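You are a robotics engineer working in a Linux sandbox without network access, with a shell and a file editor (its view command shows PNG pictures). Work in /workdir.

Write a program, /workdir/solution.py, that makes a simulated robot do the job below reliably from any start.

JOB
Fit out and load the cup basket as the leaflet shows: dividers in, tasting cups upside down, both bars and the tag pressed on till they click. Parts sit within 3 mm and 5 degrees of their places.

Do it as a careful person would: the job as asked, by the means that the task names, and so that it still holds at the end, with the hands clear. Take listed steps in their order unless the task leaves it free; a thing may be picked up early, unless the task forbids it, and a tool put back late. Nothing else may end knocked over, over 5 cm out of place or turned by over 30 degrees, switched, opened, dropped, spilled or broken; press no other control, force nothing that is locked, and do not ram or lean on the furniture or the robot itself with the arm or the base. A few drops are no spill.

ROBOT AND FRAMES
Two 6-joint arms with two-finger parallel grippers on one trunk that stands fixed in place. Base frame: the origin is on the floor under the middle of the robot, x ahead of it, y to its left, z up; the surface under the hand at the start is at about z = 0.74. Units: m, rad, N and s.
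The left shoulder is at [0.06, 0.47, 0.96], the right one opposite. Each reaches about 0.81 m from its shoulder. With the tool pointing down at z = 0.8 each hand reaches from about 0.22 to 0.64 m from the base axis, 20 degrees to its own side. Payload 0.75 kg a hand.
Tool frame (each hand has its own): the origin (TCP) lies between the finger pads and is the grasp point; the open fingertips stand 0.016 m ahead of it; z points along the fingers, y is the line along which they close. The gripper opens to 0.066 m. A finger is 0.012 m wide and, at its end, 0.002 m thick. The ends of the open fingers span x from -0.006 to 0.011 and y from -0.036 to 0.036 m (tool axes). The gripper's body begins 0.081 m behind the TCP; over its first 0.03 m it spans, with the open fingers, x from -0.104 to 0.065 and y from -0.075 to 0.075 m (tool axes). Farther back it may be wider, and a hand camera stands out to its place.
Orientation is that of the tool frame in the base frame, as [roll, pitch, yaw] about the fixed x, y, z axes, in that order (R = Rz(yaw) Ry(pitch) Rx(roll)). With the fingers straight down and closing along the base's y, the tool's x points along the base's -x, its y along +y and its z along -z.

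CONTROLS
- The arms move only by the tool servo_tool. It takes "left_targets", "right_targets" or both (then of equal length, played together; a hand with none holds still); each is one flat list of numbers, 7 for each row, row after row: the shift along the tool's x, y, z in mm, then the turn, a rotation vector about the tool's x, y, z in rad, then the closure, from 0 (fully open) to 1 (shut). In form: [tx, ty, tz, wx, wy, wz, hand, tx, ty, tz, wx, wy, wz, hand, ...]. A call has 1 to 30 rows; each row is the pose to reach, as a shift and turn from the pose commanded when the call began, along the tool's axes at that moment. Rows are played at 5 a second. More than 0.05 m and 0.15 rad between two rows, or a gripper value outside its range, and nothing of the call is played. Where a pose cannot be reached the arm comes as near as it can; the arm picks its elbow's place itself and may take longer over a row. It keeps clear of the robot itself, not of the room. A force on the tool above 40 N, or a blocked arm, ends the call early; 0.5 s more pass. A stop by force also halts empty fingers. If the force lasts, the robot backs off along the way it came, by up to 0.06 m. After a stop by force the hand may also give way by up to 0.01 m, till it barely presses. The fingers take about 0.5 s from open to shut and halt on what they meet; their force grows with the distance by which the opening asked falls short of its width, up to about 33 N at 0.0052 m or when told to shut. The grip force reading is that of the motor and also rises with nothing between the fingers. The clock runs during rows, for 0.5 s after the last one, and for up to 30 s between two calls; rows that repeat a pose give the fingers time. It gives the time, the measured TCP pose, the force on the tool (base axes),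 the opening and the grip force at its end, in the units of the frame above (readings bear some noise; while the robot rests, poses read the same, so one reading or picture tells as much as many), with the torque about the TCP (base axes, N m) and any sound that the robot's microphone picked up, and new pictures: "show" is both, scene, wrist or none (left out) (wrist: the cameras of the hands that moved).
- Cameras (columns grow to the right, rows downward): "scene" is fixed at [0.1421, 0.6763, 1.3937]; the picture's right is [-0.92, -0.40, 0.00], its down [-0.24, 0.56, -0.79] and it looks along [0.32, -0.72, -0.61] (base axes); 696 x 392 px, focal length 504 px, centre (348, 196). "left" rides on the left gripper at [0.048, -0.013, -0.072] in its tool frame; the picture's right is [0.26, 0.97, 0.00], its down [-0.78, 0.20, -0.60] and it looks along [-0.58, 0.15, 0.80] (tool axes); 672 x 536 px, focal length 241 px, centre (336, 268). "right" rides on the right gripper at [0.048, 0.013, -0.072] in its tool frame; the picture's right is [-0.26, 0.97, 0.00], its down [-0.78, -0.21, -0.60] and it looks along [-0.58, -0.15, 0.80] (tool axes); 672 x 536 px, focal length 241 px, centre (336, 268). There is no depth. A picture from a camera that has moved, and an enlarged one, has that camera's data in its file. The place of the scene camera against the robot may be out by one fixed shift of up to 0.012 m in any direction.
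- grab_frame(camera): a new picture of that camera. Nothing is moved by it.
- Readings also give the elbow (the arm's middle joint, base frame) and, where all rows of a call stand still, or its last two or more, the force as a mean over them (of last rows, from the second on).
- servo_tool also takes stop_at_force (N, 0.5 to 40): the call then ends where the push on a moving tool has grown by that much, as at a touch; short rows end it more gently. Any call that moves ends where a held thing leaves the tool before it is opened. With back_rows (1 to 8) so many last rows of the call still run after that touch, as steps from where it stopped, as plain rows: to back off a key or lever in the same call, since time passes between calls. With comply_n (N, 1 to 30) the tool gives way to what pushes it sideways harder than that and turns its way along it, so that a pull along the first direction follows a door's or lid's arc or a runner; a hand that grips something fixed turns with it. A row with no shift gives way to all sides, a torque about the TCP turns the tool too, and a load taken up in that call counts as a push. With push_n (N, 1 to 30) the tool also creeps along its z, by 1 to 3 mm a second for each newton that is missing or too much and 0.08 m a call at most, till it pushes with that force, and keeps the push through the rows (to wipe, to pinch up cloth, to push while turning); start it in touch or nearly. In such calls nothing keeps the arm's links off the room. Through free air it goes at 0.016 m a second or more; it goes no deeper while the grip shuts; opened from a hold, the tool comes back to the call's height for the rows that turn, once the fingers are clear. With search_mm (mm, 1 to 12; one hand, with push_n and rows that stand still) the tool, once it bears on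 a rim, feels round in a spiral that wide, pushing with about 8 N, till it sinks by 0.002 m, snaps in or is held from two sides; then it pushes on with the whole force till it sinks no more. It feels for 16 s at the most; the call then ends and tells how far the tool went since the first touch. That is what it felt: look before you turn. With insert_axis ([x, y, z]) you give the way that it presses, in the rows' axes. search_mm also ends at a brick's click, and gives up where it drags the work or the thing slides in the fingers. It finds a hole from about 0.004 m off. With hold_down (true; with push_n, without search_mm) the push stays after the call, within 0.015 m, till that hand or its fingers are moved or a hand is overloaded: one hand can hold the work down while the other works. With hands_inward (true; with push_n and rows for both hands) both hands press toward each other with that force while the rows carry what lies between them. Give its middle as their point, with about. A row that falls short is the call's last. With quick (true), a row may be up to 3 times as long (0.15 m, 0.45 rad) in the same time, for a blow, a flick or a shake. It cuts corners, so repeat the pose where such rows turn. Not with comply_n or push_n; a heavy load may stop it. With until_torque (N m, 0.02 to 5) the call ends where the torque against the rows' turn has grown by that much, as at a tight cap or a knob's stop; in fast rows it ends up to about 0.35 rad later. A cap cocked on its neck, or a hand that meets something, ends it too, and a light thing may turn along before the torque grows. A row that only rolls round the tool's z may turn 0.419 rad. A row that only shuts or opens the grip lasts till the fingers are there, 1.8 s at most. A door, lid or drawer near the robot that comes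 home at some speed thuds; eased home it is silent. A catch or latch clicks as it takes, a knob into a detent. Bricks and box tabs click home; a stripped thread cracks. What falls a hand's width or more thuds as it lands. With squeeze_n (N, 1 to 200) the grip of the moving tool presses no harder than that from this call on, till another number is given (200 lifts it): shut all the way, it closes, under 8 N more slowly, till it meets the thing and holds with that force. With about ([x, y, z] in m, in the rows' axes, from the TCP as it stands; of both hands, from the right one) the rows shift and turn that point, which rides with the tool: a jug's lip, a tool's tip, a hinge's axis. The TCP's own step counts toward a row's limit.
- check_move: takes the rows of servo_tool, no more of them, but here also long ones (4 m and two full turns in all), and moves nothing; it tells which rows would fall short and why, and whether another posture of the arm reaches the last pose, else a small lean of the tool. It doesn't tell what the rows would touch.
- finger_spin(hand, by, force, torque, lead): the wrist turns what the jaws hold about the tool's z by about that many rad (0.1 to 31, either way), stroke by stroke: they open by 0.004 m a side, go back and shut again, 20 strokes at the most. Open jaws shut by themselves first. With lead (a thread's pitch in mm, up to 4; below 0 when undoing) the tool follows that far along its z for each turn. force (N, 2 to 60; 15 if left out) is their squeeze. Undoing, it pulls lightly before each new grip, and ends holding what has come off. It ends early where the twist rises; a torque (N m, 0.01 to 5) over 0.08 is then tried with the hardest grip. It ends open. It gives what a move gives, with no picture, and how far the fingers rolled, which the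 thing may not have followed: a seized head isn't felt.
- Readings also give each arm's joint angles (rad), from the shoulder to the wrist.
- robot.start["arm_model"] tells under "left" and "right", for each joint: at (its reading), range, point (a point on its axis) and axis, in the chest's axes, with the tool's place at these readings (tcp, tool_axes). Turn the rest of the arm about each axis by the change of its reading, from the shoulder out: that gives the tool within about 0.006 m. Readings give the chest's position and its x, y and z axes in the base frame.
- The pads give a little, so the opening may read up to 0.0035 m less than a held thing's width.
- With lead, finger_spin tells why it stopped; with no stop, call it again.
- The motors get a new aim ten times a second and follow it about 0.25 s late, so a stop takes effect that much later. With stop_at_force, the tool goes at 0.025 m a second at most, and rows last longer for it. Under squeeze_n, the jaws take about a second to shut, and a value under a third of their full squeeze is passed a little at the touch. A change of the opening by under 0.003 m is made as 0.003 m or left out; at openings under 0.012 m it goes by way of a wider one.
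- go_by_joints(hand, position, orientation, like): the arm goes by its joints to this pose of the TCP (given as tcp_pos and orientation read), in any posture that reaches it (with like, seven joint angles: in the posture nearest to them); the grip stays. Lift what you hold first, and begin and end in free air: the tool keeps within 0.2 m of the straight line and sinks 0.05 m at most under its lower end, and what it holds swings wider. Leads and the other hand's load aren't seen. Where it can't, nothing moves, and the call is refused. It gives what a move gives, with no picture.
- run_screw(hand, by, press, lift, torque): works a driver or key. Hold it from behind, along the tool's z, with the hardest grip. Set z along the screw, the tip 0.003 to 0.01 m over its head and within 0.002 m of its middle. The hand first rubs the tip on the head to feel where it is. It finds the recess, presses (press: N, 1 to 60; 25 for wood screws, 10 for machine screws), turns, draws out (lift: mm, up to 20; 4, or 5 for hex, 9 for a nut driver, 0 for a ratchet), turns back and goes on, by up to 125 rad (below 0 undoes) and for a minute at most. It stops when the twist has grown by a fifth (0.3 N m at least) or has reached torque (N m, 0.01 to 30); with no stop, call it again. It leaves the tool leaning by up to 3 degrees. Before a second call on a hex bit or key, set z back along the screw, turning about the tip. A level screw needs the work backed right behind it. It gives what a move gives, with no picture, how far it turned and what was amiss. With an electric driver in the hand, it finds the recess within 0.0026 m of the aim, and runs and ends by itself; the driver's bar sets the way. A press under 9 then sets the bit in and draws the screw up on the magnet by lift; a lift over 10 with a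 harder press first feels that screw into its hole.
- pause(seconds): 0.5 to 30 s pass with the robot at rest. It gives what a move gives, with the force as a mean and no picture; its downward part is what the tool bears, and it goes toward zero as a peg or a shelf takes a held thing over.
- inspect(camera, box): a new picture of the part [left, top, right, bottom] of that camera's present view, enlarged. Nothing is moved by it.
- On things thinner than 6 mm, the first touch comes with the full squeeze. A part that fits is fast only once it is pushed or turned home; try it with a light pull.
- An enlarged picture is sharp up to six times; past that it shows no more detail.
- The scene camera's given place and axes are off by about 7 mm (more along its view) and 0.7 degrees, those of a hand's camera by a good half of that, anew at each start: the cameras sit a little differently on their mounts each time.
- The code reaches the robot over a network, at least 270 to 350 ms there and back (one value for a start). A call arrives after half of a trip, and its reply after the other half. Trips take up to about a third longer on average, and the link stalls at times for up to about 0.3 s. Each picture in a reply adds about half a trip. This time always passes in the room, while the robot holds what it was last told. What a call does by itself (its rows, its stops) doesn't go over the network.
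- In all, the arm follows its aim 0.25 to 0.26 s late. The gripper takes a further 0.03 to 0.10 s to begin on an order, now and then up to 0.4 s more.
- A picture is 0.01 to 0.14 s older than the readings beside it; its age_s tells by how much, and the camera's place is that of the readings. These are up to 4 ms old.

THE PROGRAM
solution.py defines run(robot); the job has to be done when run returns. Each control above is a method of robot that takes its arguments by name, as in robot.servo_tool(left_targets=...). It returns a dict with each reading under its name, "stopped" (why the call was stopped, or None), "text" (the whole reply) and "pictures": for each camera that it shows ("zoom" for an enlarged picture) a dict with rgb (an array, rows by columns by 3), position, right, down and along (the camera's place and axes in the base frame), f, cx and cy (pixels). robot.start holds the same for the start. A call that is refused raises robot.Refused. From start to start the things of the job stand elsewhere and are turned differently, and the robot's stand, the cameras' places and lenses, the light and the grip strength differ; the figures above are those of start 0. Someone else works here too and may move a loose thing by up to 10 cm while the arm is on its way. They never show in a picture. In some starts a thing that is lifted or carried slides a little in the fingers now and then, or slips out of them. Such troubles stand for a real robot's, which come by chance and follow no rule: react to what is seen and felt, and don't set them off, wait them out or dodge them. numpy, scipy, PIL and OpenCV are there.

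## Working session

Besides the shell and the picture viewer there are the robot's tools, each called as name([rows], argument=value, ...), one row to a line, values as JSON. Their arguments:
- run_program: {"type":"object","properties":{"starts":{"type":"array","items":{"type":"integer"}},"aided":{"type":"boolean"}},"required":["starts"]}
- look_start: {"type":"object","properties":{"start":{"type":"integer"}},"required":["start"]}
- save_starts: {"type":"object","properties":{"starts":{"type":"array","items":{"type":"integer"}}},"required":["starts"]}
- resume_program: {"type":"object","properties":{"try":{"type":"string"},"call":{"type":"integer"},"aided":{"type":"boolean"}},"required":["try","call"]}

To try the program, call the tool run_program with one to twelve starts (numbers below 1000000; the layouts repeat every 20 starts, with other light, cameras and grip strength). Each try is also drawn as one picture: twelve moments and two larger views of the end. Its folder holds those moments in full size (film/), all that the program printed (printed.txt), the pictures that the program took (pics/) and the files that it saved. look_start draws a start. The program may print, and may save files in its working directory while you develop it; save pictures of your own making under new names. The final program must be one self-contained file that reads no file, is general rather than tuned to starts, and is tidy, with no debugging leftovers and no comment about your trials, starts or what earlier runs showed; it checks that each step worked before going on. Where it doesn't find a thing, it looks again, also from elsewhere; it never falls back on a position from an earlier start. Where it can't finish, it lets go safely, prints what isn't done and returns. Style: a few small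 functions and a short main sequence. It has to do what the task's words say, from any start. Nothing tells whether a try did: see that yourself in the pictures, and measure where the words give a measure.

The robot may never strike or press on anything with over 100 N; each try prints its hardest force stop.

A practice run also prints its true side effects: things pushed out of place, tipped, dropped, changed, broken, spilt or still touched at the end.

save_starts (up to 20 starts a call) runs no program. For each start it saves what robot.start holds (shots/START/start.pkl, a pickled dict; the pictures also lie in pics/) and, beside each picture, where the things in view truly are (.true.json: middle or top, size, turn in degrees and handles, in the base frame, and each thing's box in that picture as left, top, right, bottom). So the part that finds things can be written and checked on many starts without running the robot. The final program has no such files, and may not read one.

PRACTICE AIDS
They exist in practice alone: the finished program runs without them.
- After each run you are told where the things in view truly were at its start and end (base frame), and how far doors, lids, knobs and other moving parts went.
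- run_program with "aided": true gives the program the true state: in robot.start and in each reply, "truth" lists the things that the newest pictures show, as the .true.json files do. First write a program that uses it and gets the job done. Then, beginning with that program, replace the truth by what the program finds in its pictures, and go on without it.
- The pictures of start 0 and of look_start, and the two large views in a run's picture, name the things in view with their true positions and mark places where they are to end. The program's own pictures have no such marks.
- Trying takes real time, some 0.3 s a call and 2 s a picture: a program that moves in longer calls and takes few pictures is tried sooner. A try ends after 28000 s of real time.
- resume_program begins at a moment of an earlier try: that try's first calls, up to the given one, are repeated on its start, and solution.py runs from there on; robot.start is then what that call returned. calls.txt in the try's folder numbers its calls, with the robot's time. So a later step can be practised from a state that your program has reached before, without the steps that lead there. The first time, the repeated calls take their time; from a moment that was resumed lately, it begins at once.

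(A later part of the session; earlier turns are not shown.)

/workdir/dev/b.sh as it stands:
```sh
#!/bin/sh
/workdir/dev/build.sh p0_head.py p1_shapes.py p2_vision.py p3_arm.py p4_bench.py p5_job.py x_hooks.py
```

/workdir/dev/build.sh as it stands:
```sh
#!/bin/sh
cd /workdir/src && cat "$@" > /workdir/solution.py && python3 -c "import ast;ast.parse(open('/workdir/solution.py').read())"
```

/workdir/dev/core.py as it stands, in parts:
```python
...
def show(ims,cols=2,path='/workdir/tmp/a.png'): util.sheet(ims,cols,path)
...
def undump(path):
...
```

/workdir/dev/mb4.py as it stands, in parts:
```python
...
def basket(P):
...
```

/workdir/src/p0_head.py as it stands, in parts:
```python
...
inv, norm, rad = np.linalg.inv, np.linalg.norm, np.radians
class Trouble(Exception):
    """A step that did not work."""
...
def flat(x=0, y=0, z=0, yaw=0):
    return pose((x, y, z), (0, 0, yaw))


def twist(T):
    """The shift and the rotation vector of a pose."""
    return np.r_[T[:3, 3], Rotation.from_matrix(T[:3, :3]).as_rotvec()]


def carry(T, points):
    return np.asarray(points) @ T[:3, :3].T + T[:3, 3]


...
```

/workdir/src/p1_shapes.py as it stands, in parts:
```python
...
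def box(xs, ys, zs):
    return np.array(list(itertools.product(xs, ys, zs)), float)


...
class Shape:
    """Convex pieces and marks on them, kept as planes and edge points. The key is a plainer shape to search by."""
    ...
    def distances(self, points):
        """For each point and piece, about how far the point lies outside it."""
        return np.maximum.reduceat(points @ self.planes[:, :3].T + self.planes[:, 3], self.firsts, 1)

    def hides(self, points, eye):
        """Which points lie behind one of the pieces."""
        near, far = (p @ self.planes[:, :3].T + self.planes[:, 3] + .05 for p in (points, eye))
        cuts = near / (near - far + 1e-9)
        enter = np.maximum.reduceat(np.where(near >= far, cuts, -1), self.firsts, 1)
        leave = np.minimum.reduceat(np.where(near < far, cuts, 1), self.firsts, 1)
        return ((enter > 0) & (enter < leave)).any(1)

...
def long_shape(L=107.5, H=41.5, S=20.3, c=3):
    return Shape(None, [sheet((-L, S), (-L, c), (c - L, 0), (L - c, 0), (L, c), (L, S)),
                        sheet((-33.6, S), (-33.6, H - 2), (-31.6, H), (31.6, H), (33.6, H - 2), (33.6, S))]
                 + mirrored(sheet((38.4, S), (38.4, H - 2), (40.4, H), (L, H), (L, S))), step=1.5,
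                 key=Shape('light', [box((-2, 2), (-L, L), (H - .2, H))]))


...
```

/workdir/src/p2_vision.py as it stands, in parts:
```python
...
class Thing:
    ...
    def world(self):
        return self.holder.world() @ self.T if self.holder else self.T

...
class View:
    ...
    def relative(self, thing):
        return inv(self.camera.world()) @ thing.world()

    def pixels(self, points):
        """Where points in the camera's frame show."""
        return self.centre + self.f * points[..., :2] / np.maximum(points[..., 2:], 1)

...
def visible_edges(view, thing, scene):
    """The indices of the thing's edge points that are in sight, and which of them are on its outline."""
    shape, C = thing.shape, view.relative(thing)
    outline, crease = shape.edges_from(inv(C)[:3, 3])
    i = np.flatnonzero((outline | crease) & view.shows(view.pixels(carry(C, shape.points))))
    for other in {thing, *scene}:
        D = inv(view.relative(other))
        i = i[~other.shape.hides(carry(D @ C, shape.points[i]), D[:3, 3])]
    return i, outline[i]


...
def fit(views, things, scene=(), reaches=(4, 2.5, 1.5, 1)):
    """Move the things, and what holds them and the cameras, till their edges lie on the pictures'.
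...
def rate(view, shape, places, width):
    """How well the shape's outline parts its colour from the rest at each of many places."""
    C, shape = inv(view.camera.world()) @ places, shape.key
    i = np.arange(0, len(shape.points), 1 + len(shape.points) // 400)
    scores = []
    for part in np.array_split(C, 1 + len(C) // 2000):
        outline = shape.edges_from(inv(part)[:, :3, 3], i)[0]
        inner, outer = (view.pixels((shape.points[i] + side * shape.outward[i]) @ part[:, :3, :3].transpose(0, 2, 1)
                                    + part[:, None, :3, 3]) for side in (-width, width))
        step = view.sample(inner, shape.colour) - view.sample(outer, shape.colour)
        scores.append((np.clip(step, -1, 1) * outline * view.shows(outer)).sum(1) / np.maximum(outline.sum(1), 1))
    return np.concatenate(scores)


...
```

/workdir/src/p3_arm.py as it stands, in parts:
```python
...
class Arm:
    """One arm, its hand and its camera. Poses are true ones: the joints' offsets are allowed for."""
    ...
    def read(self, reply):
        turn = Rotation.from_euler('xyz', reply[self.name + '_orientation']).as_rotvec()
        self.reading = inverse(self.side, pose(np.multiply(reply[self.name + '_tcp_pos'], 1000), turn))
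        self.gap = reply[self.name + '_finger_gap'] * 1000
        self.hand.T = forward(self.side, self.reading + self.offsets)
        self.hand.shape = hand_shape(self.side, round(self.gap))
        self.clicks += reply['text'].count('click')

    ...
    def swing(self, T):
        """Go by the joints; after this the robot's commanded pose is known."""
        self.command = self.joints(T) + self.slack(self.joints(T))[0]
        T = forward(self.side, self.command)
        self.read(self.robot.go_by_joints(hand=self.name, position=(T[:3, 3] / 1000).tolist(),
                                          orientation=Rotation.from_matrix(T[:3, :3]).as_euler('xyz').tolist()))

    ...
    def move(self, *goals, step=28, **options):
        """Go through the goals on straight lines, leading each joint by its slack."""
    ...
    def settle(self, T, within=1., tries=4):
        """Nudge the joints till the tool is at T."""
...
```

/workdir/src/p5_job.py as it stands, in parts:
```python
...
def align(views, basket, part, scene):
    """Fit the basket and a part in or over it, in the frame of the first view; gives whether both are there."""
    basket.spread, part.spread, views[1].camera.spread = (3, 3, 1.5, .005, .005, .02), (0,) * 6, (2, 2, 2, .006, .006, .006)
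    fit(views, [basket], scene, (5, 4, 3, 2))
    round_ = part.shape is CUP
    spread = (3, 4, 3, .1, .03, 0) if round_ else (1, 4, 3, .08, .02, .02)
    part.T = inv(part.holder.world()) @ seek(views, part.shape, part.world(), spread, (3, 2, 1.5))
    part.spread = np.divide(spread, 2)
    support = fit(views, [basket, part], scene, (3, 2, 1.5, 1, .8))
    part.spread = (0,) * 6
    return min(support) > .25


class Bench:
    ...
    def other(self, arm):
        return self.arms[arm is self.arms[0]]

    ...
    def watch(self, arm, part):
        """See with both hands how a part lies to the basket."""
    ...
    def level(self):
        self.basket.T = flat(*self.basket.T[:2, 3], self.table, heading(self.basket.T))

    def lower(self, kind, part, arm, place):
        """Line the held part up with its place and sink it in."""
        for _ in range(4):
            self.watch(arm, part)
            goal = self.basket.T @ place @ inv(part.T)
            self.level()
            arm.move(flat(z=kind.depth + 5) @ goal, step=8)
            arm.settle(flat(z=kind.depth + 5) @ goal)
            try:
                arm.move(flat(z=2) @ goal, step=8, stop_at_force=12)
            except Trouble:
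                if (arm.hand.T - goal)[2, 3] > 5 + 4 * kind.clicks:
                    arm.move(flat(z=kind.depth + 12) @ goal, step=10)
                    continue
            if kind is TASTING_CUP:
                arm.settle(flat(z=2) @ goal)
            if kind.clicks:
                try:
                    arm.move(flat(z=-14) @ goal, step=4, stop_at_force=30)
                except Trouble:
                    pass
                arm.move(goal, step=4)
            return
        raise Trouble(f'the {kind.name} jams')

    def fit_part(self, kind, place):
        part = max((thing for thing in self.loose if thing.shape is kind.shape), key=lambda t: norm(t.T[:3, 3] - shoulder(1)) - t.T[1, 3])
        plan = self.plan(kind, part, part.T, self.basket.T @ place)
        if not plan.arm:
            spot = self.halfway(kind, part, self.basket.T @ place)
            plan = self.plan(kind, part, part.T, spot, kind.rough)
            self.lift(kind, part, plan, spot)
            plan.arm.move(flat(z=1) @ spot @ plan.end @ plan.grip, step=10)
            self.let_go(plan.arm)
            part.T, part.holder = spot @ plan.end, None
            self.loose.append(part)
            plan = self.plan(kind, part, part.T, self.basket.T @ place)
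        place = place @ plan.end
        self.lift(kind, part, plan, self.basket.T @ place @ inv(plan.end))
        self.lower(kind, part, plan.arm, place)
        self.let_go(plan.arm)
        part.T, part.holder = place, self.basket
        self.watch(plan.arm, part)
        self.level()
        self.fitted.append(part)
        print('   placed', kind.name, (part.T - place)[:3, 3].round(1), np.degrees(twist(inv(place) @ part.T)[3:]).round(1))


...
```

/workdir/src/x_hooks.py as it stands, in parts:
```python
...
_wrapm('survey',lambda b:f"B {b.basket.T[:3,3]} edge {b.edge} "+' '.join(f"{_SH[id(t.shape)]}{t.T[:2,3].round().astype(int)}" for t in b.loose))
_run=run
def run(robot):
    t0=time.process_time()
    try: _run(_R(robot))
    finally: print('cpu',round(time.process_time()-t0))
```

View /workdir/runs/020_start12/film.png

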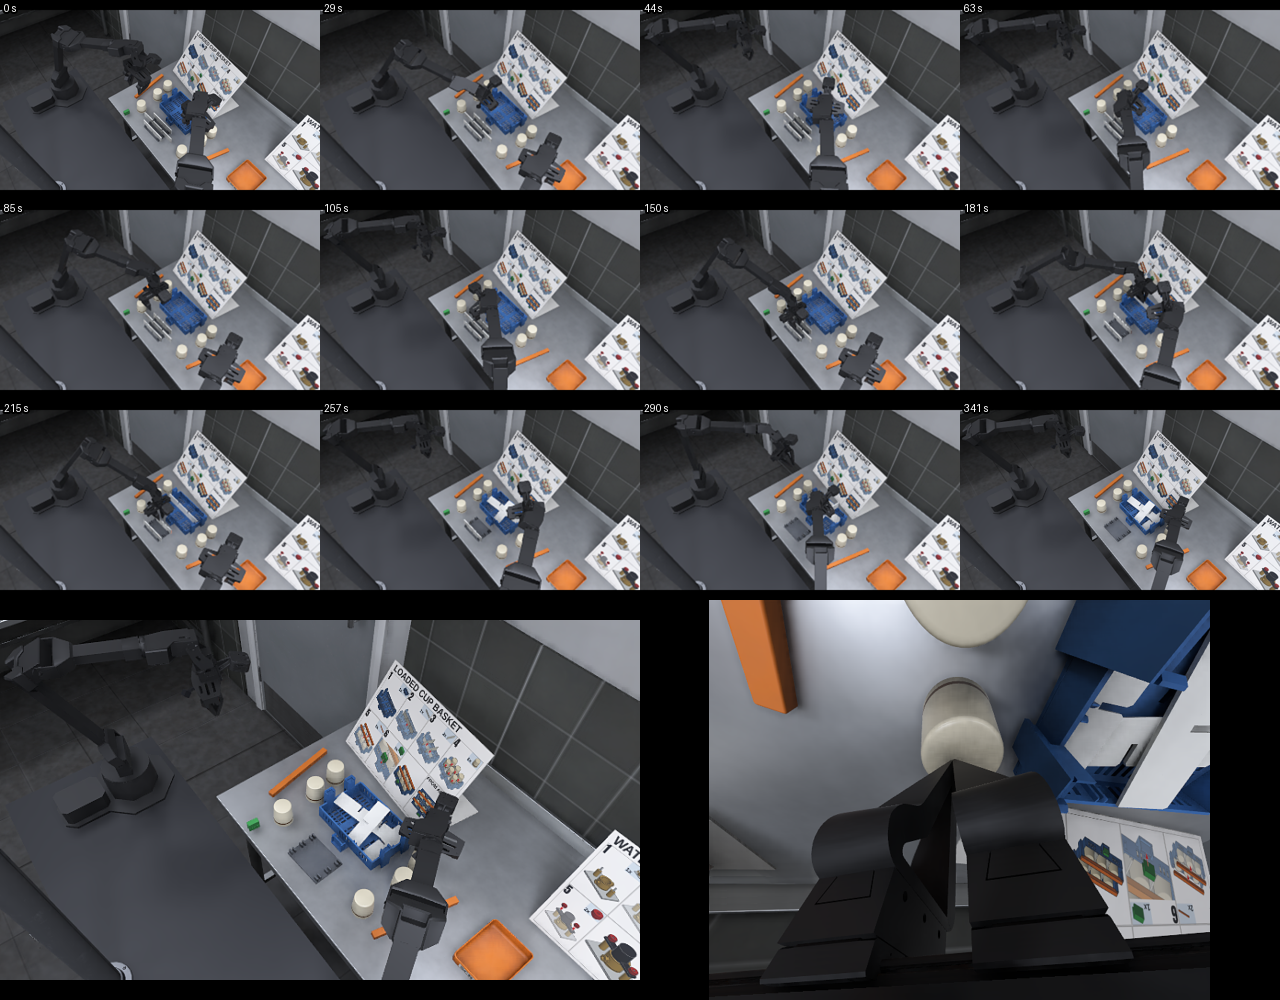

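```bash
cd /workdir/runs/020_start12; cat log.txt | tail -75 | cut -c1-230; cat texts.txt | head -30; ls; ls pics | grep png | tr '\n' ' '
```

```text
27 servo_tool left [] rows 18 tcp [ 344.1  167.1 1048.6] F [2.2, -1.7, 0.1] gap 0.0659 0.1 stopped None 
29 servo_tool left [] rows 19 tcp [352.4  43.  922.8] F [0.2, -0.7, -0.7] gap 0.0659 0.1 stopped None 
31 servo_tool left [] rows 19 tcp [ 308.7  386.8 1034. ] F [-1.3, -0.6, -0.5] gap 0.0659 0.0 stopped None 
32 servo_tool right [] rows 15 tcp [ 467.3 -274.6 1039.7] F [-2.1, -0.2, -3.0] gap 0.0659 0.0 stopped None 
34 servo_tool right [] rows 18 tcp [ 339.6 -130.4 1040.6] F [1.1, 0.3, 0.5] gap 0.0659 0.1 stopped None 
36 servo_tool right [] rows 19 tcp [350.9  -1.8 920.7] F [-0.9, 0.1, -0.1] gap 0.0659 0.0 stopped None 
38 servo_tool right [] rows 21 tcp [ 301.4 -378.6 1033. ] F [-1.0, -0.5, -0.8] gap 0.0659 0.1 stopped None 
39 servo_tool left [] rows 20 tcp [335.5  18.3 860.3] F [0.8, 0.3, -0.8] gap 0.0659 0.0 stopped None 
41 servo_tool left [] rows 10 tcp [332.5  17.8 785.4] F [-1.9, 2.1, 0.1] gap 0.0196 0.0 stopped None 
42 servo_tool left [('squeeze_n', 200)] rows 5 tcp [333.6  16.7 786. ] F [-1.0, 1.2, 0.7] gap 0.003 32.6 stopped None 
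43 servo_tool left [] rows 18 tcp [508.8  14.3 834.3] F [-5.0, 4.8, -0.6] gap 0.003 33.1 stopped None 
44 servo_tool right [] rows 15 tcp [ 438.8 -140.6 1028.8] F [0.9, 0.5, -0.7] gap 0.0659 0.1 stopped None 
47 servo_tool left [] rows 5 tcp [511.3  17.  833.5] F [2.8, -3.4, 0.6] gap 0.003 33.4 stopped None 
48 servo_tool left [] rows 4 tcp [510.2  16.8 834.6] F [-5.3, 4.5, -0.3] gap 0.003 33.0 stopped None 
49 servo_tool left [] rows 4 tcp [510.2  17.8 829.6] F [-3.2, 3.7, -1.0] gap 0.003 33.3 stopped None 
50 servo_tool left [] rows 4 tcp [508.1  16.4 827.2] F [0.1, -0.6, -0.9] gap 0.003 33.0 stopped None 
51 servo_tool left [] rows 4 tcp [507.8  16.5 831.7] F [-1.4, 0.9, -0.2] gap 0.003 33.4 stopped None 
52 servo_tool left [('stop_at_force', 12)] rows 9 tcp [510.1  15.  805.1] F [2.2, -1.4, 3.1] gap 0.003 33.2 stopped stopped in row 7 (left hand): the force on the tool changed by as much as was asked; the commanded pose now lies o
53 servo_tool left [] rows 8 tcp [513.2  14.  859.4] F [3.5, -3.0, 0.3] gap 0.003 33.1 stopped None 
56 servo_tool left [] rows 6 tcp [507.6  16.8 854.2] F [-4.2, 3.3, -0.6] gap 0.003 33.0 stopped None 
57 servo_tool left [] rows 4 tcp [507.9  16.3 854.2] F [-4.7, 3.3, -1.1] gap 0.003 32.4 stopped None 
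58 servo_tool left [] rows 4 tcp [507.6  17.5 850.2] F [-1.7, 1.8, -1.8] gap 0.003 33.3 stopped None 
59 servo_tool left [] rows 4 tcp [508.9  16.4 851.4] F [5.1, -6.1, -1.1] gap 0.003 32.7 stopped None 
60 servo_tool left [] rows 4 tcp [507.6  17.9 849.6] F [0.7, -1.5, -0.4] gap 0.003 33.2 stopped None 
61 servo_tool left [('stop_at_force', 12)] rows 10 tcp [508.2  16.3 811.9] F [-2.8, 3.1, -1.8] gap 0.003 32.9 stopped None 
62 servo_tool left [] rows 5 tcp [508.7  15.6 812.4] F [1.2, -1.6, -0.1] gap 0.0129 0.1 stopped None 
63 servo_tool left [] rows 10 tcp [513.7  12.9 902.2] F [1.7, -1.3, 0.1] gap 0.0129 0.1 stopped None 
66 servo_tool right [] rows 18 tcp [ 301.5 -379.1 1031.1] F [-0.7, -0.5, -1.0] gap 0.0659 0.0 stopped None 
67 servo_tool left [] rows 13 tcp [370.8  38.3 876.7] F [-1.3, 1.6, -1.3] gap 0.0659 0.1 stopped None 
69 servo_tool left [] rows 12 tcp [371.8  34.5 798.7] F [0.7, -0.6, -0.7] gap 0.02 0.1 stopped None 
70 servo_tool left [] rows 4 tcp [371.5  36.1 796.7] F [-1.8, 1.9, -0.6] gap 0.02 0.1 stopped None 
71 servo_tool left [] rows 4 tcp [372.   36.3 795.8] F [-1.1, 1.7, -0.8] gap 0.02 0.0 stopped None 
72 servo_tool left [] rows 4 tcp [371.6  36.3 794.4] F [0.6, -0.6, -1.0] gap 0.02 0.1 stopped None 
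73 servo_tool left [] rows 4 tcp [370.5  37.1 791.7] F [-0.5, -0.5, -2.4] gap 0.02 0.1 stopped None 
74 servo_tool left [('squeeze_n', 200)] rows 5 tcp [371.8  36.7 792.6] F [1.4, -3.3, 0.4] gap 0.003 33.1 stopped None 
75 servo_tool left [] rows 25 tcp [498.2  39.5 868.7] F [1.3, -0.7, 2.7] gap 0.003 33.4 stopped None 
76 servo_tool right [] rows 15 tcp [ 439.9 -140.1 1027.1] F [0.8, 0.3, -0.6] gap 0.0659 0.1 stopped None 
79 servo_tool left [] rows 6 tcp [496.5  41.1 865.6] F [-1.7, 1.7, -2.0] gap 0.003 33.1 stopped None 
80 servo_tool left [] rows 4 tcp [498.2  38.7 867.5] F [2.0, -3.0, -0.8] gap 0.003 32.8 stopped None 
81 servo_tool left [] rows 4 tcp [495.4  41.7 859.3] F [2.2, -1.7, -0.7] gap 0.003 33.3 stopped None 
82 servo_tool left [] rows 4 tcp [495.6  40.7 859.6] F [4.8, -5.3, -0.3] gap 0.003 32.5 stopped None 
83 servo_tool left [] rows 4 tcp [496.   41.5 860.1] F [-1.1, 1.6, -1.6] gap 0.003 32.9 stopped None 
84 servo_tool left [('stop_at_force', 12)] rows 10 tcp [500.1  37.2 831.2] F [-0.1, -0.5, 7.3] gap 0.003 33.0 stopped None 
85 servo_tool left [] rows 5 tcp [499.   36.2 829.9] F [1.1, -1.2, 1.6] gap 0.0129 0.1 stopped None 
86 servo_tool left [] rows 10 tcp [501.1  36.7 916.1] F [-3.0, 3.6, -0.9] gap 0.0129 0.1 stopped None 
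89 servo_tool left [] rows 21 tcp [ 308.2  388.4 1036.3] F [-2.4, -0.4, -1.3] gap 0.0129 0.0 stopped None 
90 servo_tool right [] rows 15 tcp [308.7   2.4 864.9] F [-1.4, -2.1, -0.6] gap 0.0659 0.0 stopped None 
92 servo_tool right [] rows 10 tcp [312.8   4.4 786.1] F [-0.6, -2.0, -0.3] gap 0.0204 0.1 stopped None 
93 servo_tool right [] rows 4 tcp [313.1   4.4 786.2] F [-1.5, -2.7, -0.4] gap 0.0204 0.0 stopped None 
94 servo_tool right [('squeeze_n', 200)] rows 5 tcp [313.1   5.  786.6] F [-0.6, -2.8, 0.5] gap 0.003 33.4 stopped None 
95 servo_tool right [] rows 25 tcp [489.8 -13.6 840.6] F [-3.7, -4.3, -1.3] gap 0.003 32.4 stopped None 
96 servo_tool left [] rows 16 tcp [ 430.5  185.7 1040.7] F [0.4, -1.3, 1.1] gap 0.0129 0.0 stopped None 
99 servo_tool right [] rows 5 tcp [490.8 -14.  830.1] F [0.4, 2.0, 0.3] gap 0.003 33.0 stopped None 
100 servo_tool right [] rows 4 tcp [491.7 -13.4 835.3] F [-4.7, -6.0, 0.3] gap 0.003 33.0 stopped None 
101 servo_tool right [] rows 4 tcp [491.8 -13.5 832.1] F [3.5, 4.9, -1.4] gap 0.003 33.1 stopped None 
102 servo_tool right [] rows 4 tcp [491.8 -15.  834.7] F [-4.6, -5.2, -0.5] gap 0.003 32.6 stopped None 
103 servo_tool right [] rows 4 tcp [491.6 -16.1 831.5] F [-1.7, -1.9, 0.0] gap 0.003 32.5 stopped None 
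104 servo_tool right [('stop_at_force', 12)] rows 9 tcp [493.7 -13.8 804.5] F [3.4, 4.2, 2.6] gap 0.003 33.3 stopped stopped in row 6 (right hand): the force on the tool changed by as much as was asked; the commanded pose now lies
105 servo_tool right [] rows 8 tcp [493.6 -11.9 859. ] F [-3.5, -5.4, -1.3] gap 0.003 33.0 stopped None 
108 servo_tool right [] rows 7 tcp [493.6 -16.2 840.3] F [-0.1, -0.5, -2.3] gap 0.003 32.4 stopped None 
109 servo_tool right [] rows 4 tcp [495.2 -12.4 847.5] F [0.6, 2.9, -0.5] gap 0.003 32.6 stopped None 
110 servo_tool right [] rows 4 tcp [494.1 -14.9 841.8] F [1.8, 2.2, -1.6] gap 0.003 32.8 stopped None 
111 servo_tool right [] rows 4 tcp [494.3 -13.6 845.4] F [-2.4, -1.4, -1.4] gap 0.003 32.7 stopped None 
112 servo_tool right [] rows 4 tcp [494.9 -14.3 845.1] F [-0.8, 0.1, -0.8] gap 0.003 33.5 stopped None 
113 servo_tool right [('stop_at_force', 12)] rows 11 tcp [495.  -10.7 809.4] F [-3.4, -5.2, 1.2] gap 0.003 32.5 stopped None 
114 servo_tool right [] rows 5 tcp [495.1 -11.1 807.3] F [-1.4, -1.1, -0.5] gap 0.0129 0.1 stopped None 
115 servo_tool right [] rows 10 tcp [497.2  -6.9 893.2] F [3.8, 5.6, 0.2] gap 0.0129 0.1 stopped None 
118 servo_tool left [] rows 18 tcp [ 306.8  388.1 1038.5] F [-2.3, 0.1, -0.8] gap 0.0129 0.2 stopped None 
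119 servo_tool right [] rows 13 tcp [ 549.7 -166.   902.7] F [-3.5, -2.0, -1.2] gap 0.0659 0.2 stopped None 
121 servo_tool right [] rows 12 tcp [ 551.  -163.5  819.8] F [-1.9, -1.4, -1.1] gap 0.0659 0.0 stopped None 
122 servo_tool right [] rows 4 tcp [ 551.9 -163.5  820. ] F [3.5, 1.7, -0.4] gap 0.0659 0.1 stopped None 
123 servo_tool right [] rows 4 tcp [ 549.8 -164.4  817.2] F [3.9, 2.7, -2.1] gap 0.0659 0.0 stopped None 
124 servo_tool right [] rows 4 tcp [ 552.2 -163.4  820.3] F [2.7, 1.8, 0.2] gap 0.0659 0.1 stopped None 
125 servo_tool right [] rows 4 tcp [ 550.2 -163.3  816.4] F [-2.1, -0.6, -0.9] gap 0.0659 0.1 stopped None 
126 servo_tool right [('squeeze_n', 18)] rows 5 tcp [ 551.4 -163.2  821.6] F [-2.0, -1.3, -0.7] gap 0.0 0.1 stopped None 
--- 52
time: 173.8
left_tcp_pos: [0.5101, 0.015, 0.8051]
left_orientation: [3.032, 0.279, 1.524]
left_ft_force: [2.2, -1.4, 3.1]
left_wrist_torque: [-0.18, 0.07, -0.05]
left_finger_gap: 0.003
left_gripper_force: 33.2
left_joint angles: [0.747, 1.077, 0.0, 0.675, 0.154, 1.129, -0.902]
left_elbow: [0.2739, 0.2711, 1.0499]
right_tcp_pos: [0.4384, -0.1409, 1.0299]
right_orientation: [3.123, 0.623, -2.042]
right_ft_force: [0.4, 0.0, 0.8]
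right_wrist_torque: [0.02, 0.07, 0.04]
right_finger_gap: 0.0659
right_gripper_force: 0.1
right_joint angles: [0.597, 0.148, 0.0, 1.609, 0.398, 0.871, -0.688]
right_elbow: [0.145, -0.4119, 1.2479]
left joints allow a turn about the tool's z of: [2.094, -3.84]
chest position: [-0.0001, -0.0, 0.9602]
chest axes: [[1.0, 0.0, 0.0001], [0.0, 1.0, 0.0], [-0.0001, 0.0, 1.0]]
stopped in row 7 (left hand): the force on the tool changed by as much as was asked; the commanded pose now lies on the row's line, as far along as the tool got
--- 104
time: 292.8
left_tcp_pos: [0.4302, 0.1862, 1.0404]
left_orientation: [3.002, 0.583, 1.889]
left_ft_force: [-0.7, -0.1, 0.8]
left_wrist_torque: [0.02, 0.07, 0.03]
left_finger_gap: 0.0129
left_gripper_force: 0.0
calls.txt
film
film.png
log.txt
pics
printed.txt
solution.py
texts.txt
v040_refind.jpg
v040_refind.pkl
v046_align.jpg
v046_align.pkl
v055_align.jpg
v055_align.pkl
v065_align.jpg
v065_align.pkl
v068_refind.jpg
v068_refind.pkl
v078_align.jpg
v078_align.pkl
v088_align.jpg
v088_align.pkl
v091_refind.jpg
v091_refind.pkl
v098_align.jpg
v098_align.pkl
v107_align.jpg
v107_align.pkl
v117_align.jpg
v117_align.pkl
v120_refind.jpg
v120_refind.pkl
000_left.png 000_right.png 000_scene.png 005_left.png 007_left.png 010_zoom.png 012_zoom.png 015_zoom.png 019_right.png 022_right.png 025_zoom.png 028_zoom.png 031_zoom.png 035_left.png 038_left.png 041_left.png 045_right.png 048_right.png 051_right.png 055_zoom.png 062_zoom.png 063_zoom.png 072_zoom.png 073_zoom.png 084_zoom.png 085_zoom.png 089_zoom.png 100_zoom.png 101_zoom.png 111_zoom.png 112_zoom.png 116_zoom.png 123_zoom.png 124_zoom.png 133_zoom.png 134_zoom.png 144_zoom.png 145_zoom.png 149_zoom.png 
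```

```bash
cd /workdir/runs/020_start12; python -c "
import cv2,numpy as np
ims=[cv2.imread(f'v{n:03d}_align.jpg') for n in (46,55,65)]
cv2.imwrite('/workdir/tmp/a.png',np.vstack(ims[:2]))
print(ims[0].shape)"
```

```text
(536, 1344, 3)
```

View /workdir/tmp/a.png

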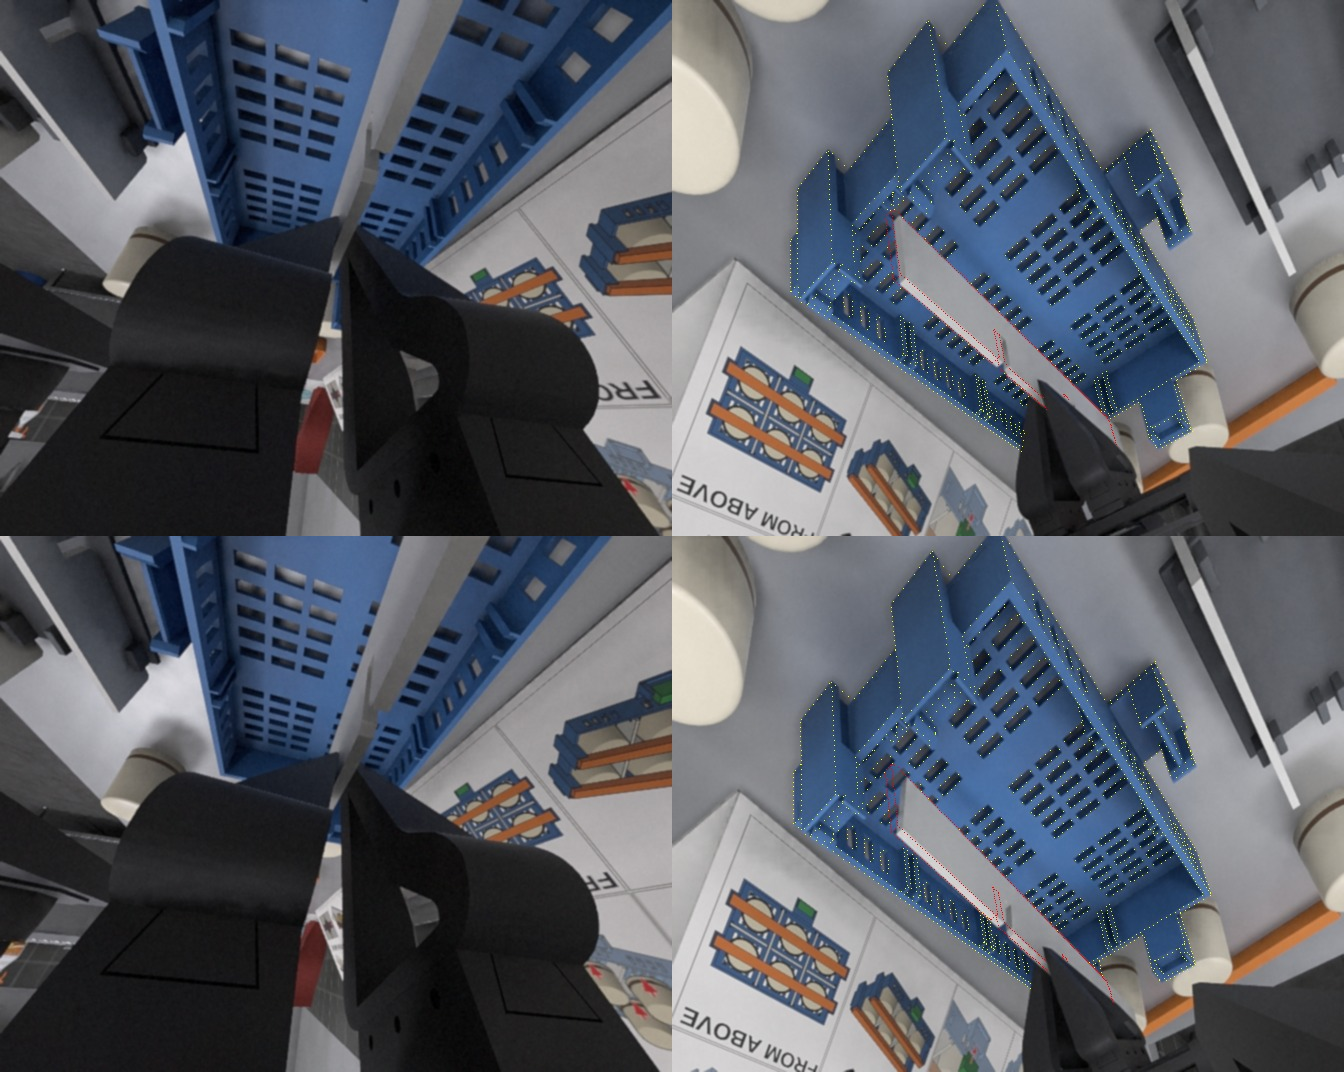

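```bash
cd /workdir; python - <<'E'
p='src/p2_vision.py'; s=open(p).read()
s=s.replace("""        i = i[~other.shape.hides(carry(D @ C, shape.points[i]), D[:3, 3])]
""","""        if other.shape.distances(D[None, :3, 3]).min() > 0:
            i = i[~other.shape.hides(carry(D @ C, shape.points[i]), D[:3, 3])]
""")
open(p,'w').write(s)
open('dev/core.py','a').write('''
def picof(d,call):
    calls=[l.split() for l in open(d+'/calls.txt')]
    n=[int(c[0]) for c in calls if c[3] in('grab_frame','inspect')].index(call)
    return [f for f in sorted(glob.glob(d+'/pics/*.png'),key=lambda f:int(os.path.basename(f).split('_')[0])) if '/000_' not in f][n]
def ov2(v,things,scene):
    im=(255*((v.image**2-.01).clip(0,1))**.8).astype(np.uint8)
    for t,c in zip(things[::-1],((255,0,0),(255,255,0),(0,255,0))):
        i,o=visible_edges(v,t,scene); p=np.floor(v.pixels(carry(v.relative(t),t.shape.points[i]))+.5).astype(int); im[p[:,1],p[:,0]]=c
    return im
D=np.array([1,1,1,57.3,57.3,57.3])
''')
E
cat > dev/re1.py <<'E'
from core import *
ims=[]
for n in sys.argv[2:]:
    views,a,k=undump(f'/workdir/runs/{sys.argv[1]}/v{int(n):03d}_align.pkl')
    b,p,sc=a; T0=[b.T,p.T,views[1].camera.T]; t=time.time()
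    r=align(views,*a)
    print(n,r,fit.split[0].round(2).tolist(),*[twist(inv(A)@x.T)*D for A,x in zip(T0,(b,p,views[1].camera))],round(time.time()-t,1))
    print('   rel',twist(inv(b.T)@p.world())*D)
    ims+=[ov2(v,[b,p],sc) for v in views]
show(ims[:4])
E
cd dev; python re1.py 020_start12 46 55 65 78 98 107
```

```text
46 True [[0.84, 0.81], [0.28, 0.81]] [ 1.17  0.53 -0.19 -0.16 -0.28  0.38] [-0.42  6.36 -5.12  0.39 -0.32  0.04] [ 1.    0.03  0.17  0.2   0.17 -0.31] 1.1
   rel [  0.43  -5.88  50.89   0.56   0.02 179.41]
55 True [[0.84, 0.84], [0.25, 0.63]] [ 0.29  0.29  1.29 -0.11 -0.38  0.39] [-0.59 -1.88 -3.87 -4.33 -0.1  -1.4 ] [ 1.09  1.41 -1.21 -0.14  0.1  -0.48] 1.1
   rel [  6.2   -2.15  69.29  -1.91  -5.24 178.01]
65 True [[0.8, 0.84], [0.29, 0.77]] [-0.72  1.54  0.13  0.06 -0.16  0.52] [ 0.51 -1.69 16.74 -8.57 -3.51  5.23] [ 0.39  0.14 -0.76 -0.09  0.29 -0.28] 1.1
   rel [  -0.51    1.69   20.74   -5.35   13.07 -174.22]
78 True [[0.75, 0.79], [0.66, 0.76]] [-0.2   0.85 -0.02  0.15 -0.01  0.24] [ 0.19 -2.68 -8.99 -0.76 -0.54  0.04] [-1.26 -0.34  0.31 -0.08  0.18  0.08] 0.9
   rel [  4.81  31.41  69.38  -0.85  -2.18 -90.21]
98 True [[0.64, 0.72], [0.73, 0.84]] [-0.25 -2.22 -1.6  -0.07  0.17  0.1 ] [ 0.27 -0.32  1.25  0.24  0.66 -0.37] [ 1.62 -2.11  0.89 -0.05 -0.06 -0.25] 0.8
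   rel [ -2.79 -34.73  57.79   0.23   0.24 -90.51]
107 True [[0.46, 0.6], [0.71, 0.94]] [ 0.77 -1.15 -1.34 -0.13 -0.51  0.21] [-1.13 -1.68  1.01 -1.31 -0.98 -0.64] [-2.86 -3.68  1.94 -0.4   0.21  0.16] 0.8
   rel [ -0.46 -29.53  78.45  -0.44   1.24 -90.84]
```

View /workdir/tmp/a.png

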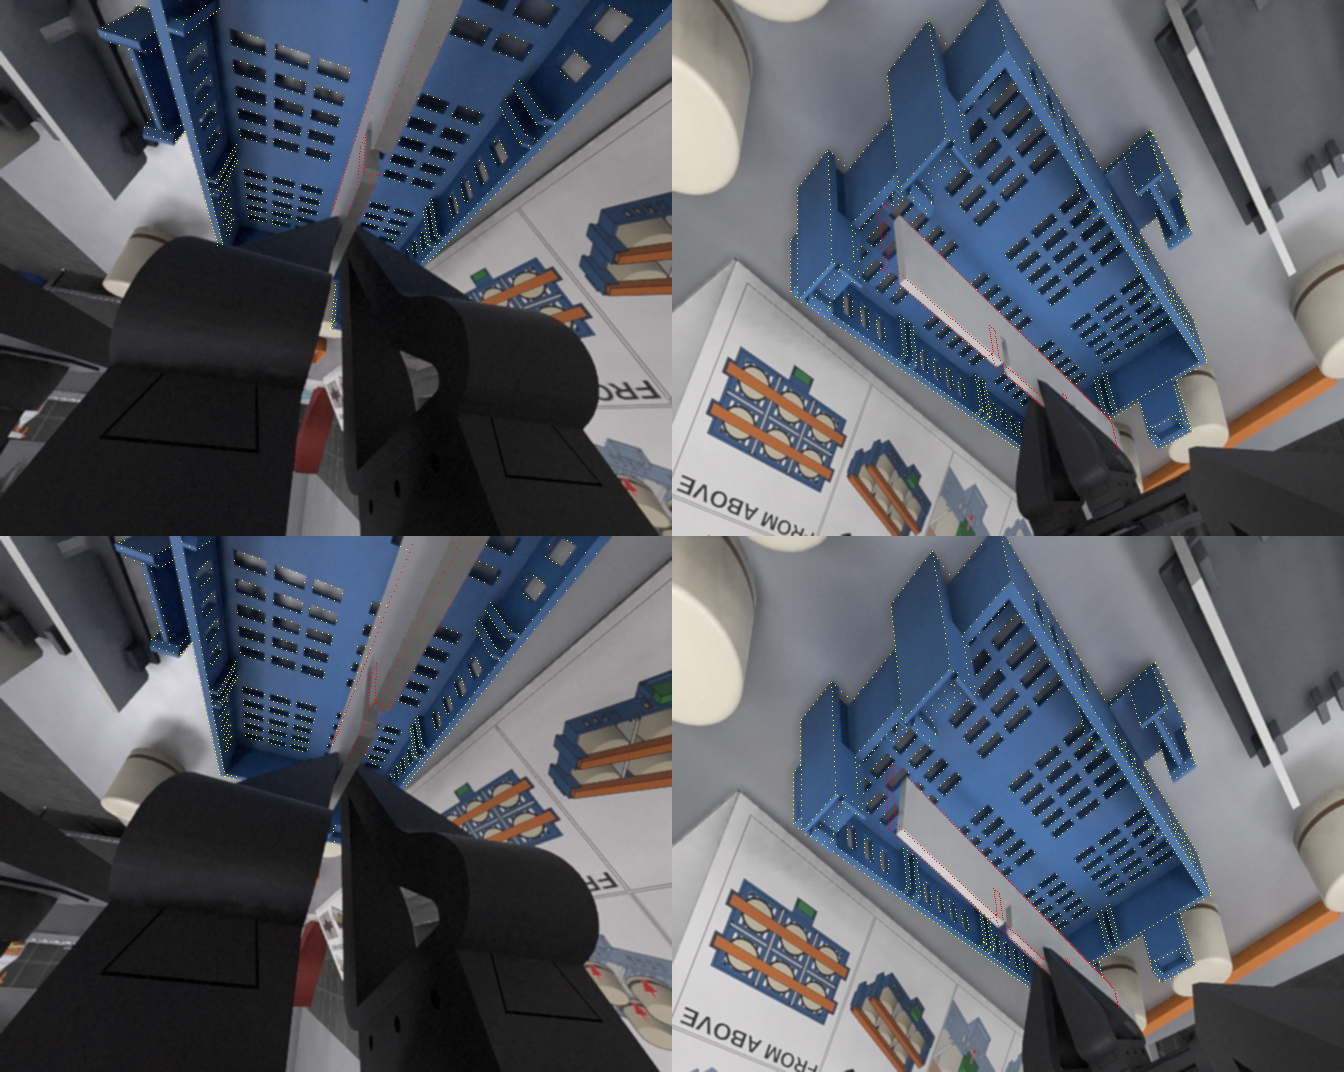

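```bash
cd /workdir; python - <<'E'
p='src/p2_vision.py'; s=open(p).read()
s=s.replace("""        scores.append((np.clip(step""","""        step = step if shape.colour else 8 * norm(step, axis=2)
        scores.append((np.clip(step""")
open(p,'w').write(s)
p='src/p1_shapes.py'; s=open(p).read()
s=s.replace(""", step=1.5,
                 key=Shape('light', [box((-2, 2), (-L, L), (H - .2, H))]))""",", step=1.5)")
open(p,'w').write(s)
p='src/p5_job.py'; s=open(p).read()
s=s.replace("part.world(), spread, (3, 2, 1.5))","part.world(), spread, (3, 2.5, 2, 1.5, 1, 1))")
open(p,'w').write(s)
E
cd dev; python re1.py 020_start12 46 55 65 78 98 107
```

```text
46 True [[0.86, 0.84], [0.87, 0.96]] [ 1.31  0.61 -0.05  0.01  0.02  0.26] [-0.   -1.13 -2.8   0.17  0.01 -0.07] [-0.4   0.36  0.21  0.2   0.17  0.05] 1.5
   rel [ -0.31   1.67  53.11  -0.41  -0.06 179.43]
55 True [[0.85, 0.85], [0.83, 0.99]] [ 0.35  0.34  1.38 -0.07 -0.11  0.3 ] [  1.57 -11.27   3.61 -10.13  -0.33   1.02] [ 0.2   2.71 -0.71  0.03  0.06 -0.19] 1.5
   rel [   3.54    7.4    76.48    1.97   14.23 -178.74]
65 True [[0.79, 0.83], [0.46, 0.7]] [-0.6   1.51  0.04  0.04 -0.35  0.49] [ 0.66 -6.17 17.1  -9.32  2.34  4.99] [ 1.26 -0.49 -1.13 -0.18  0.22 -0.43] 1.6
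   rel [  -0.66    6.17   21.1     3.57   14.23 -174.41]
78 True [[0.75, 0.79], [0.65, 0.76]] [-0.2   0.85 -0.    0.16 -0.01  0.24] [ 0.21 -2.67 -8.99 -0.75 -0.57  0.03] [-1.31 -0.36  0.28 -0.08  0.19  0.09] 1.6
   rel [  4.82  31.4   69.36  -0.88  -2.21 -90.22]
98 True [[0.64, 0.72], [0.74, 0.78]] [-0.26 -2.22 -1.59 -0.08  0.19  0.1 ] [ 0.21 -0.34  1.37  0.25  0.57 -0.3 ] [ 1.78 -1.99  0.94 -0.03 -0.06 -0.29] 1.2
   rel [ -2.82 -34.68  57.89   0.19   0.16 -90.44]
107 True [[0.46, 0.59], [0.72, 0.95]] [ 0.77 -1.11 -1.31 -0.15 -0.53  0.23] [-1.18 -1.62  1.07 -1.24 -1.06 -0.56] [-2.93 -3.82  1.76 -0.43  0.23  0.16] 1.5
   rel [ -0.38 -29.54  78.48  -0.44   1.16 -90.78]
```

View /workdir/tmp/a.png

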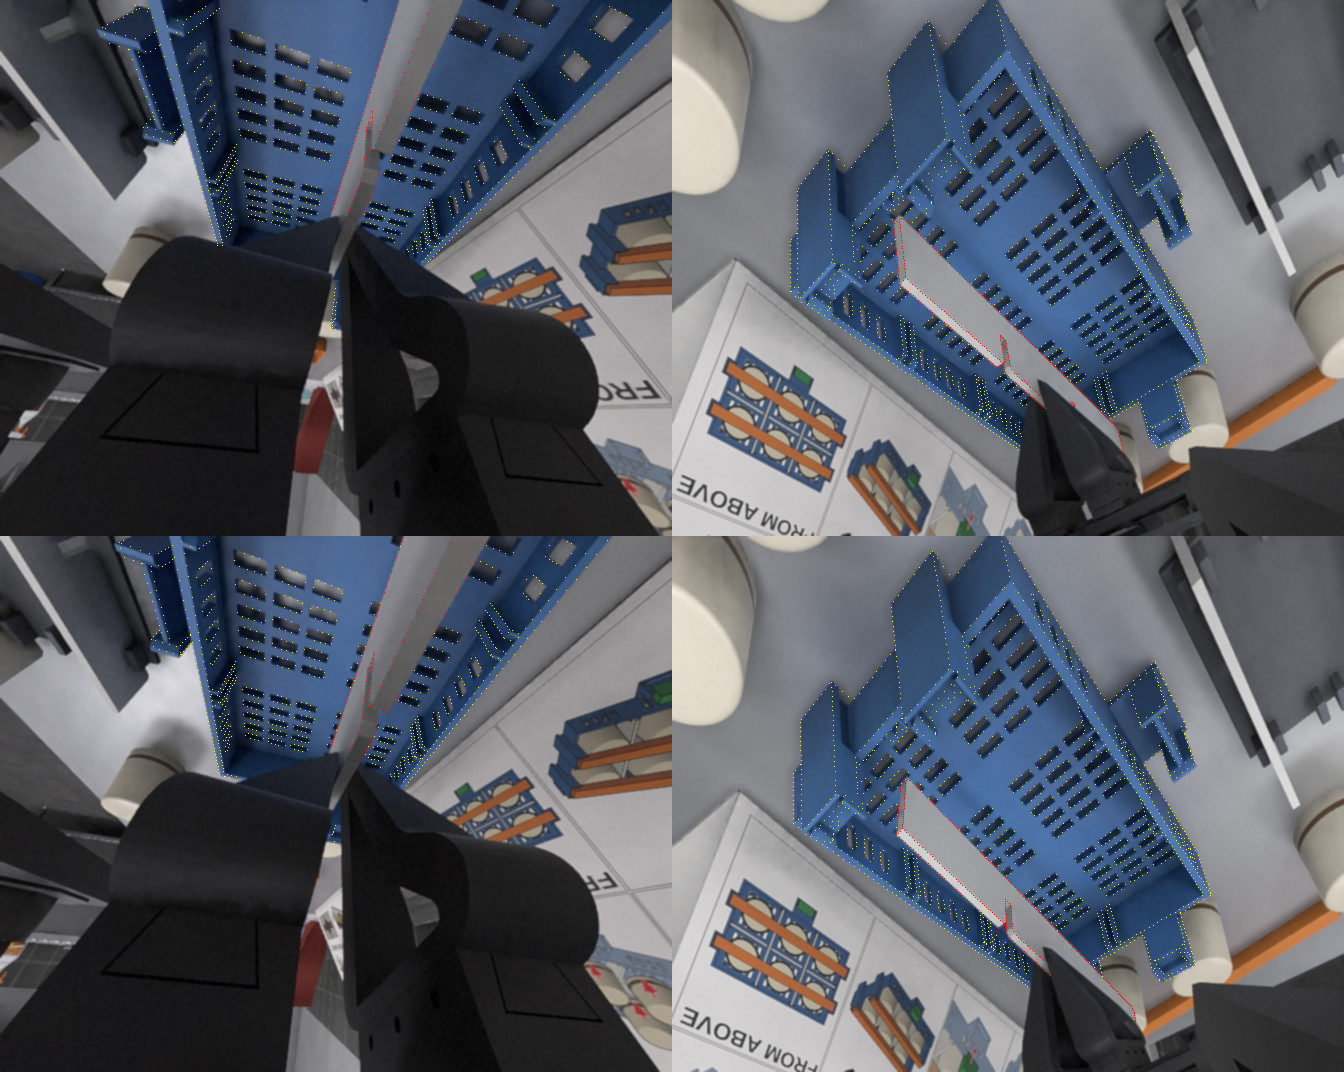

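```bash
cd /workdir
python - <<'E'
p='src/p5_job.py'; s=open(p).read()
a=s.index("    def lower(self"); b=s.index("    def fit_part(self")
s=s[:a]+'''    def lower(self, kind, part, arm, place):
        """Line the held part up with its place and sink it in."""
        self.watch(arm, part)
        for _ in range(4):
            goal, held = self.basket.T @ place @ inv(part.T), part.world()
            grip = part.T
            self.level()
            arm.move(flat(z=kind.depth + 5) @ goal, step=8)
            arm.settle(flat(z=kind.depth + 5) @ goal)
            arm.move(flat(z=kind.depth - 7) @ goal, step=4)
            self.watch(arm, part)
            print('   entered', twist(inv(self.basket.T @ place) @ part.world()) * [1, 1, 1, 57.3, 57.3, 57.3])
            if (carry(inv(self.basket.T) @ part.world(), part.shape.points)[:, 2]
                    - carry(place, part.shape.points)[:, 2]).max() < kind.depth - 2.5:
                goal = self.basket.T @ place @ inv(part.T)
                self.level()
                arm.move(flat(z=-1) @ goal, step=5)
                if kind.clicks:
                    for z in (-5, -9, -13):
                        arm.move(flat(z=z) @ goal, step=4)
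                    arm.move(goal, step=4)
                return
            arm.move(flat(z=kind.depth + 12) @ goal, step=10)
            self.watch(arm, part)
        raise Trouble(f'the {kind.name} jams')

'''+s[b:]
open(p,'w').write(s)
p='src/x_hooks.py'; s=open(p).read()
s=s.replace("_run=run\n",'''_read=Arm.read; _REC=[]
def _rd(self,reply):
    _read(self,reply); self.last=reply
Arm.read=_rd
_play=Arm.play
def _pl(self,commands,**k):
    try: return _play(self,commands,**k)
    finally: _REC.append((_CALL[0],self.side,self.command,self.reading,self.last[self.name+'_ft_force'],self.last[self.name+'_wrist_torque'],commands[-2:]))
Arm.play=_pl
_run=run
''').replace("finally: print('cpu'","finally: pickle.dump(_REC,open('rec.pkl','wb')); print('cpu'")
open(p,'w').write(s)
E
dev/b.sh
```

```text
(no output)
```

run_program(starts=[12])

```text
start 12: the program ran to its end; ended at 232 s after 88 calls; force stops 0; side effects: divider long is still touched; picture: runs/021_start12/film.png
truly, at the start (base frame, m): 
truly, at the end (base frame, m): 
[37] survey B [511.9  20.1 743.6] edge 243.2235319779076 CUP[350 181] CUP[ 470 -173] CUP[ 351 -160] CUP[470 193] CUP[ 546 -167] CUP[555 208] BAR[482 290] BAR[ 438 -260] TAG[265 208] RACK[342  25] SHORT[309  22] SHORT[376  27] LONG[343  18]
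[40] refind True [62] [39 69] [  0.3 -44.    0.    0.    0.    0.2]
[42] take long divider [346.2 -25.7] left tilt 22 g -2 w 4 gap 3.0
[46] align True [84 55] [27 67] [ 1.4  0.2  0.5 -0.1 -0.1  0.1] [-0.1  6.  -3.6  0.3 -0.3 -0.1]
[54] align True [83 54] [19 65] [ 0.1 -0.5  0.6 -0.  -0.1  0.1] [-0.4 13.2 -1.4 -2.2 -0.1  0.5]
   entered [-1.4 13.8 32.2 -2.1  0.2  0.6]
[57] align True [84 64] [43 70] [ 0.4 -0.7 -0.4 -0.1 -0.1  0. ] [ 0.2  1.9  0.7 -0.   0.1 -0.2]
[63] align True [83 63] [48 68] [ 0.5  0.3  0.6 -0.1 -0.2  0. ] [ 0.1 -0.  -0.5 -1.  -0.1 -0.2]
   entered [-0.1 -0.1 33.8 -1.   0.1 -0.5]
[66] align True [56 54] [34 61] [-0.1  0.1  1.7  0.2  0.1 -0.1] [-0.2  1.  -3.1  2.1 -0.7 -0.5]
[74] align True [83 64] [44 69] [-1.1  0.9 -0.4 -0.  -0.   0.1] [ 0.2  0.   2.8 -2.1  0.7  0.4]
   entered [ 0.7 -0.7 34.6 -2.5  0.7  0.3]
[77] align True [54 65] [42 72] [ 1.  -0.7  1.8  0.1  0.3 -0.3] [-0.2  1.1 -3.2 -0.9 -0.4  0. ]
[85] align True [56 38] [25 43] [-0.5  0.5  0.5  0.   0.   0.4] [ 0.2  1.3  0.1  4.  -0.4 -0.7]
   entered [-1.2  0.5 33.   3.9 -0.5 -0.9]
[88] align True [56 54] [36 60] [ 0.2 -0.3 -0.  -0.  -0.  -0.1] [-0.3 -3.2 -1.7 -3.5 -0.1  0.5]
Not done: the long divider jams
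cpu 83
```

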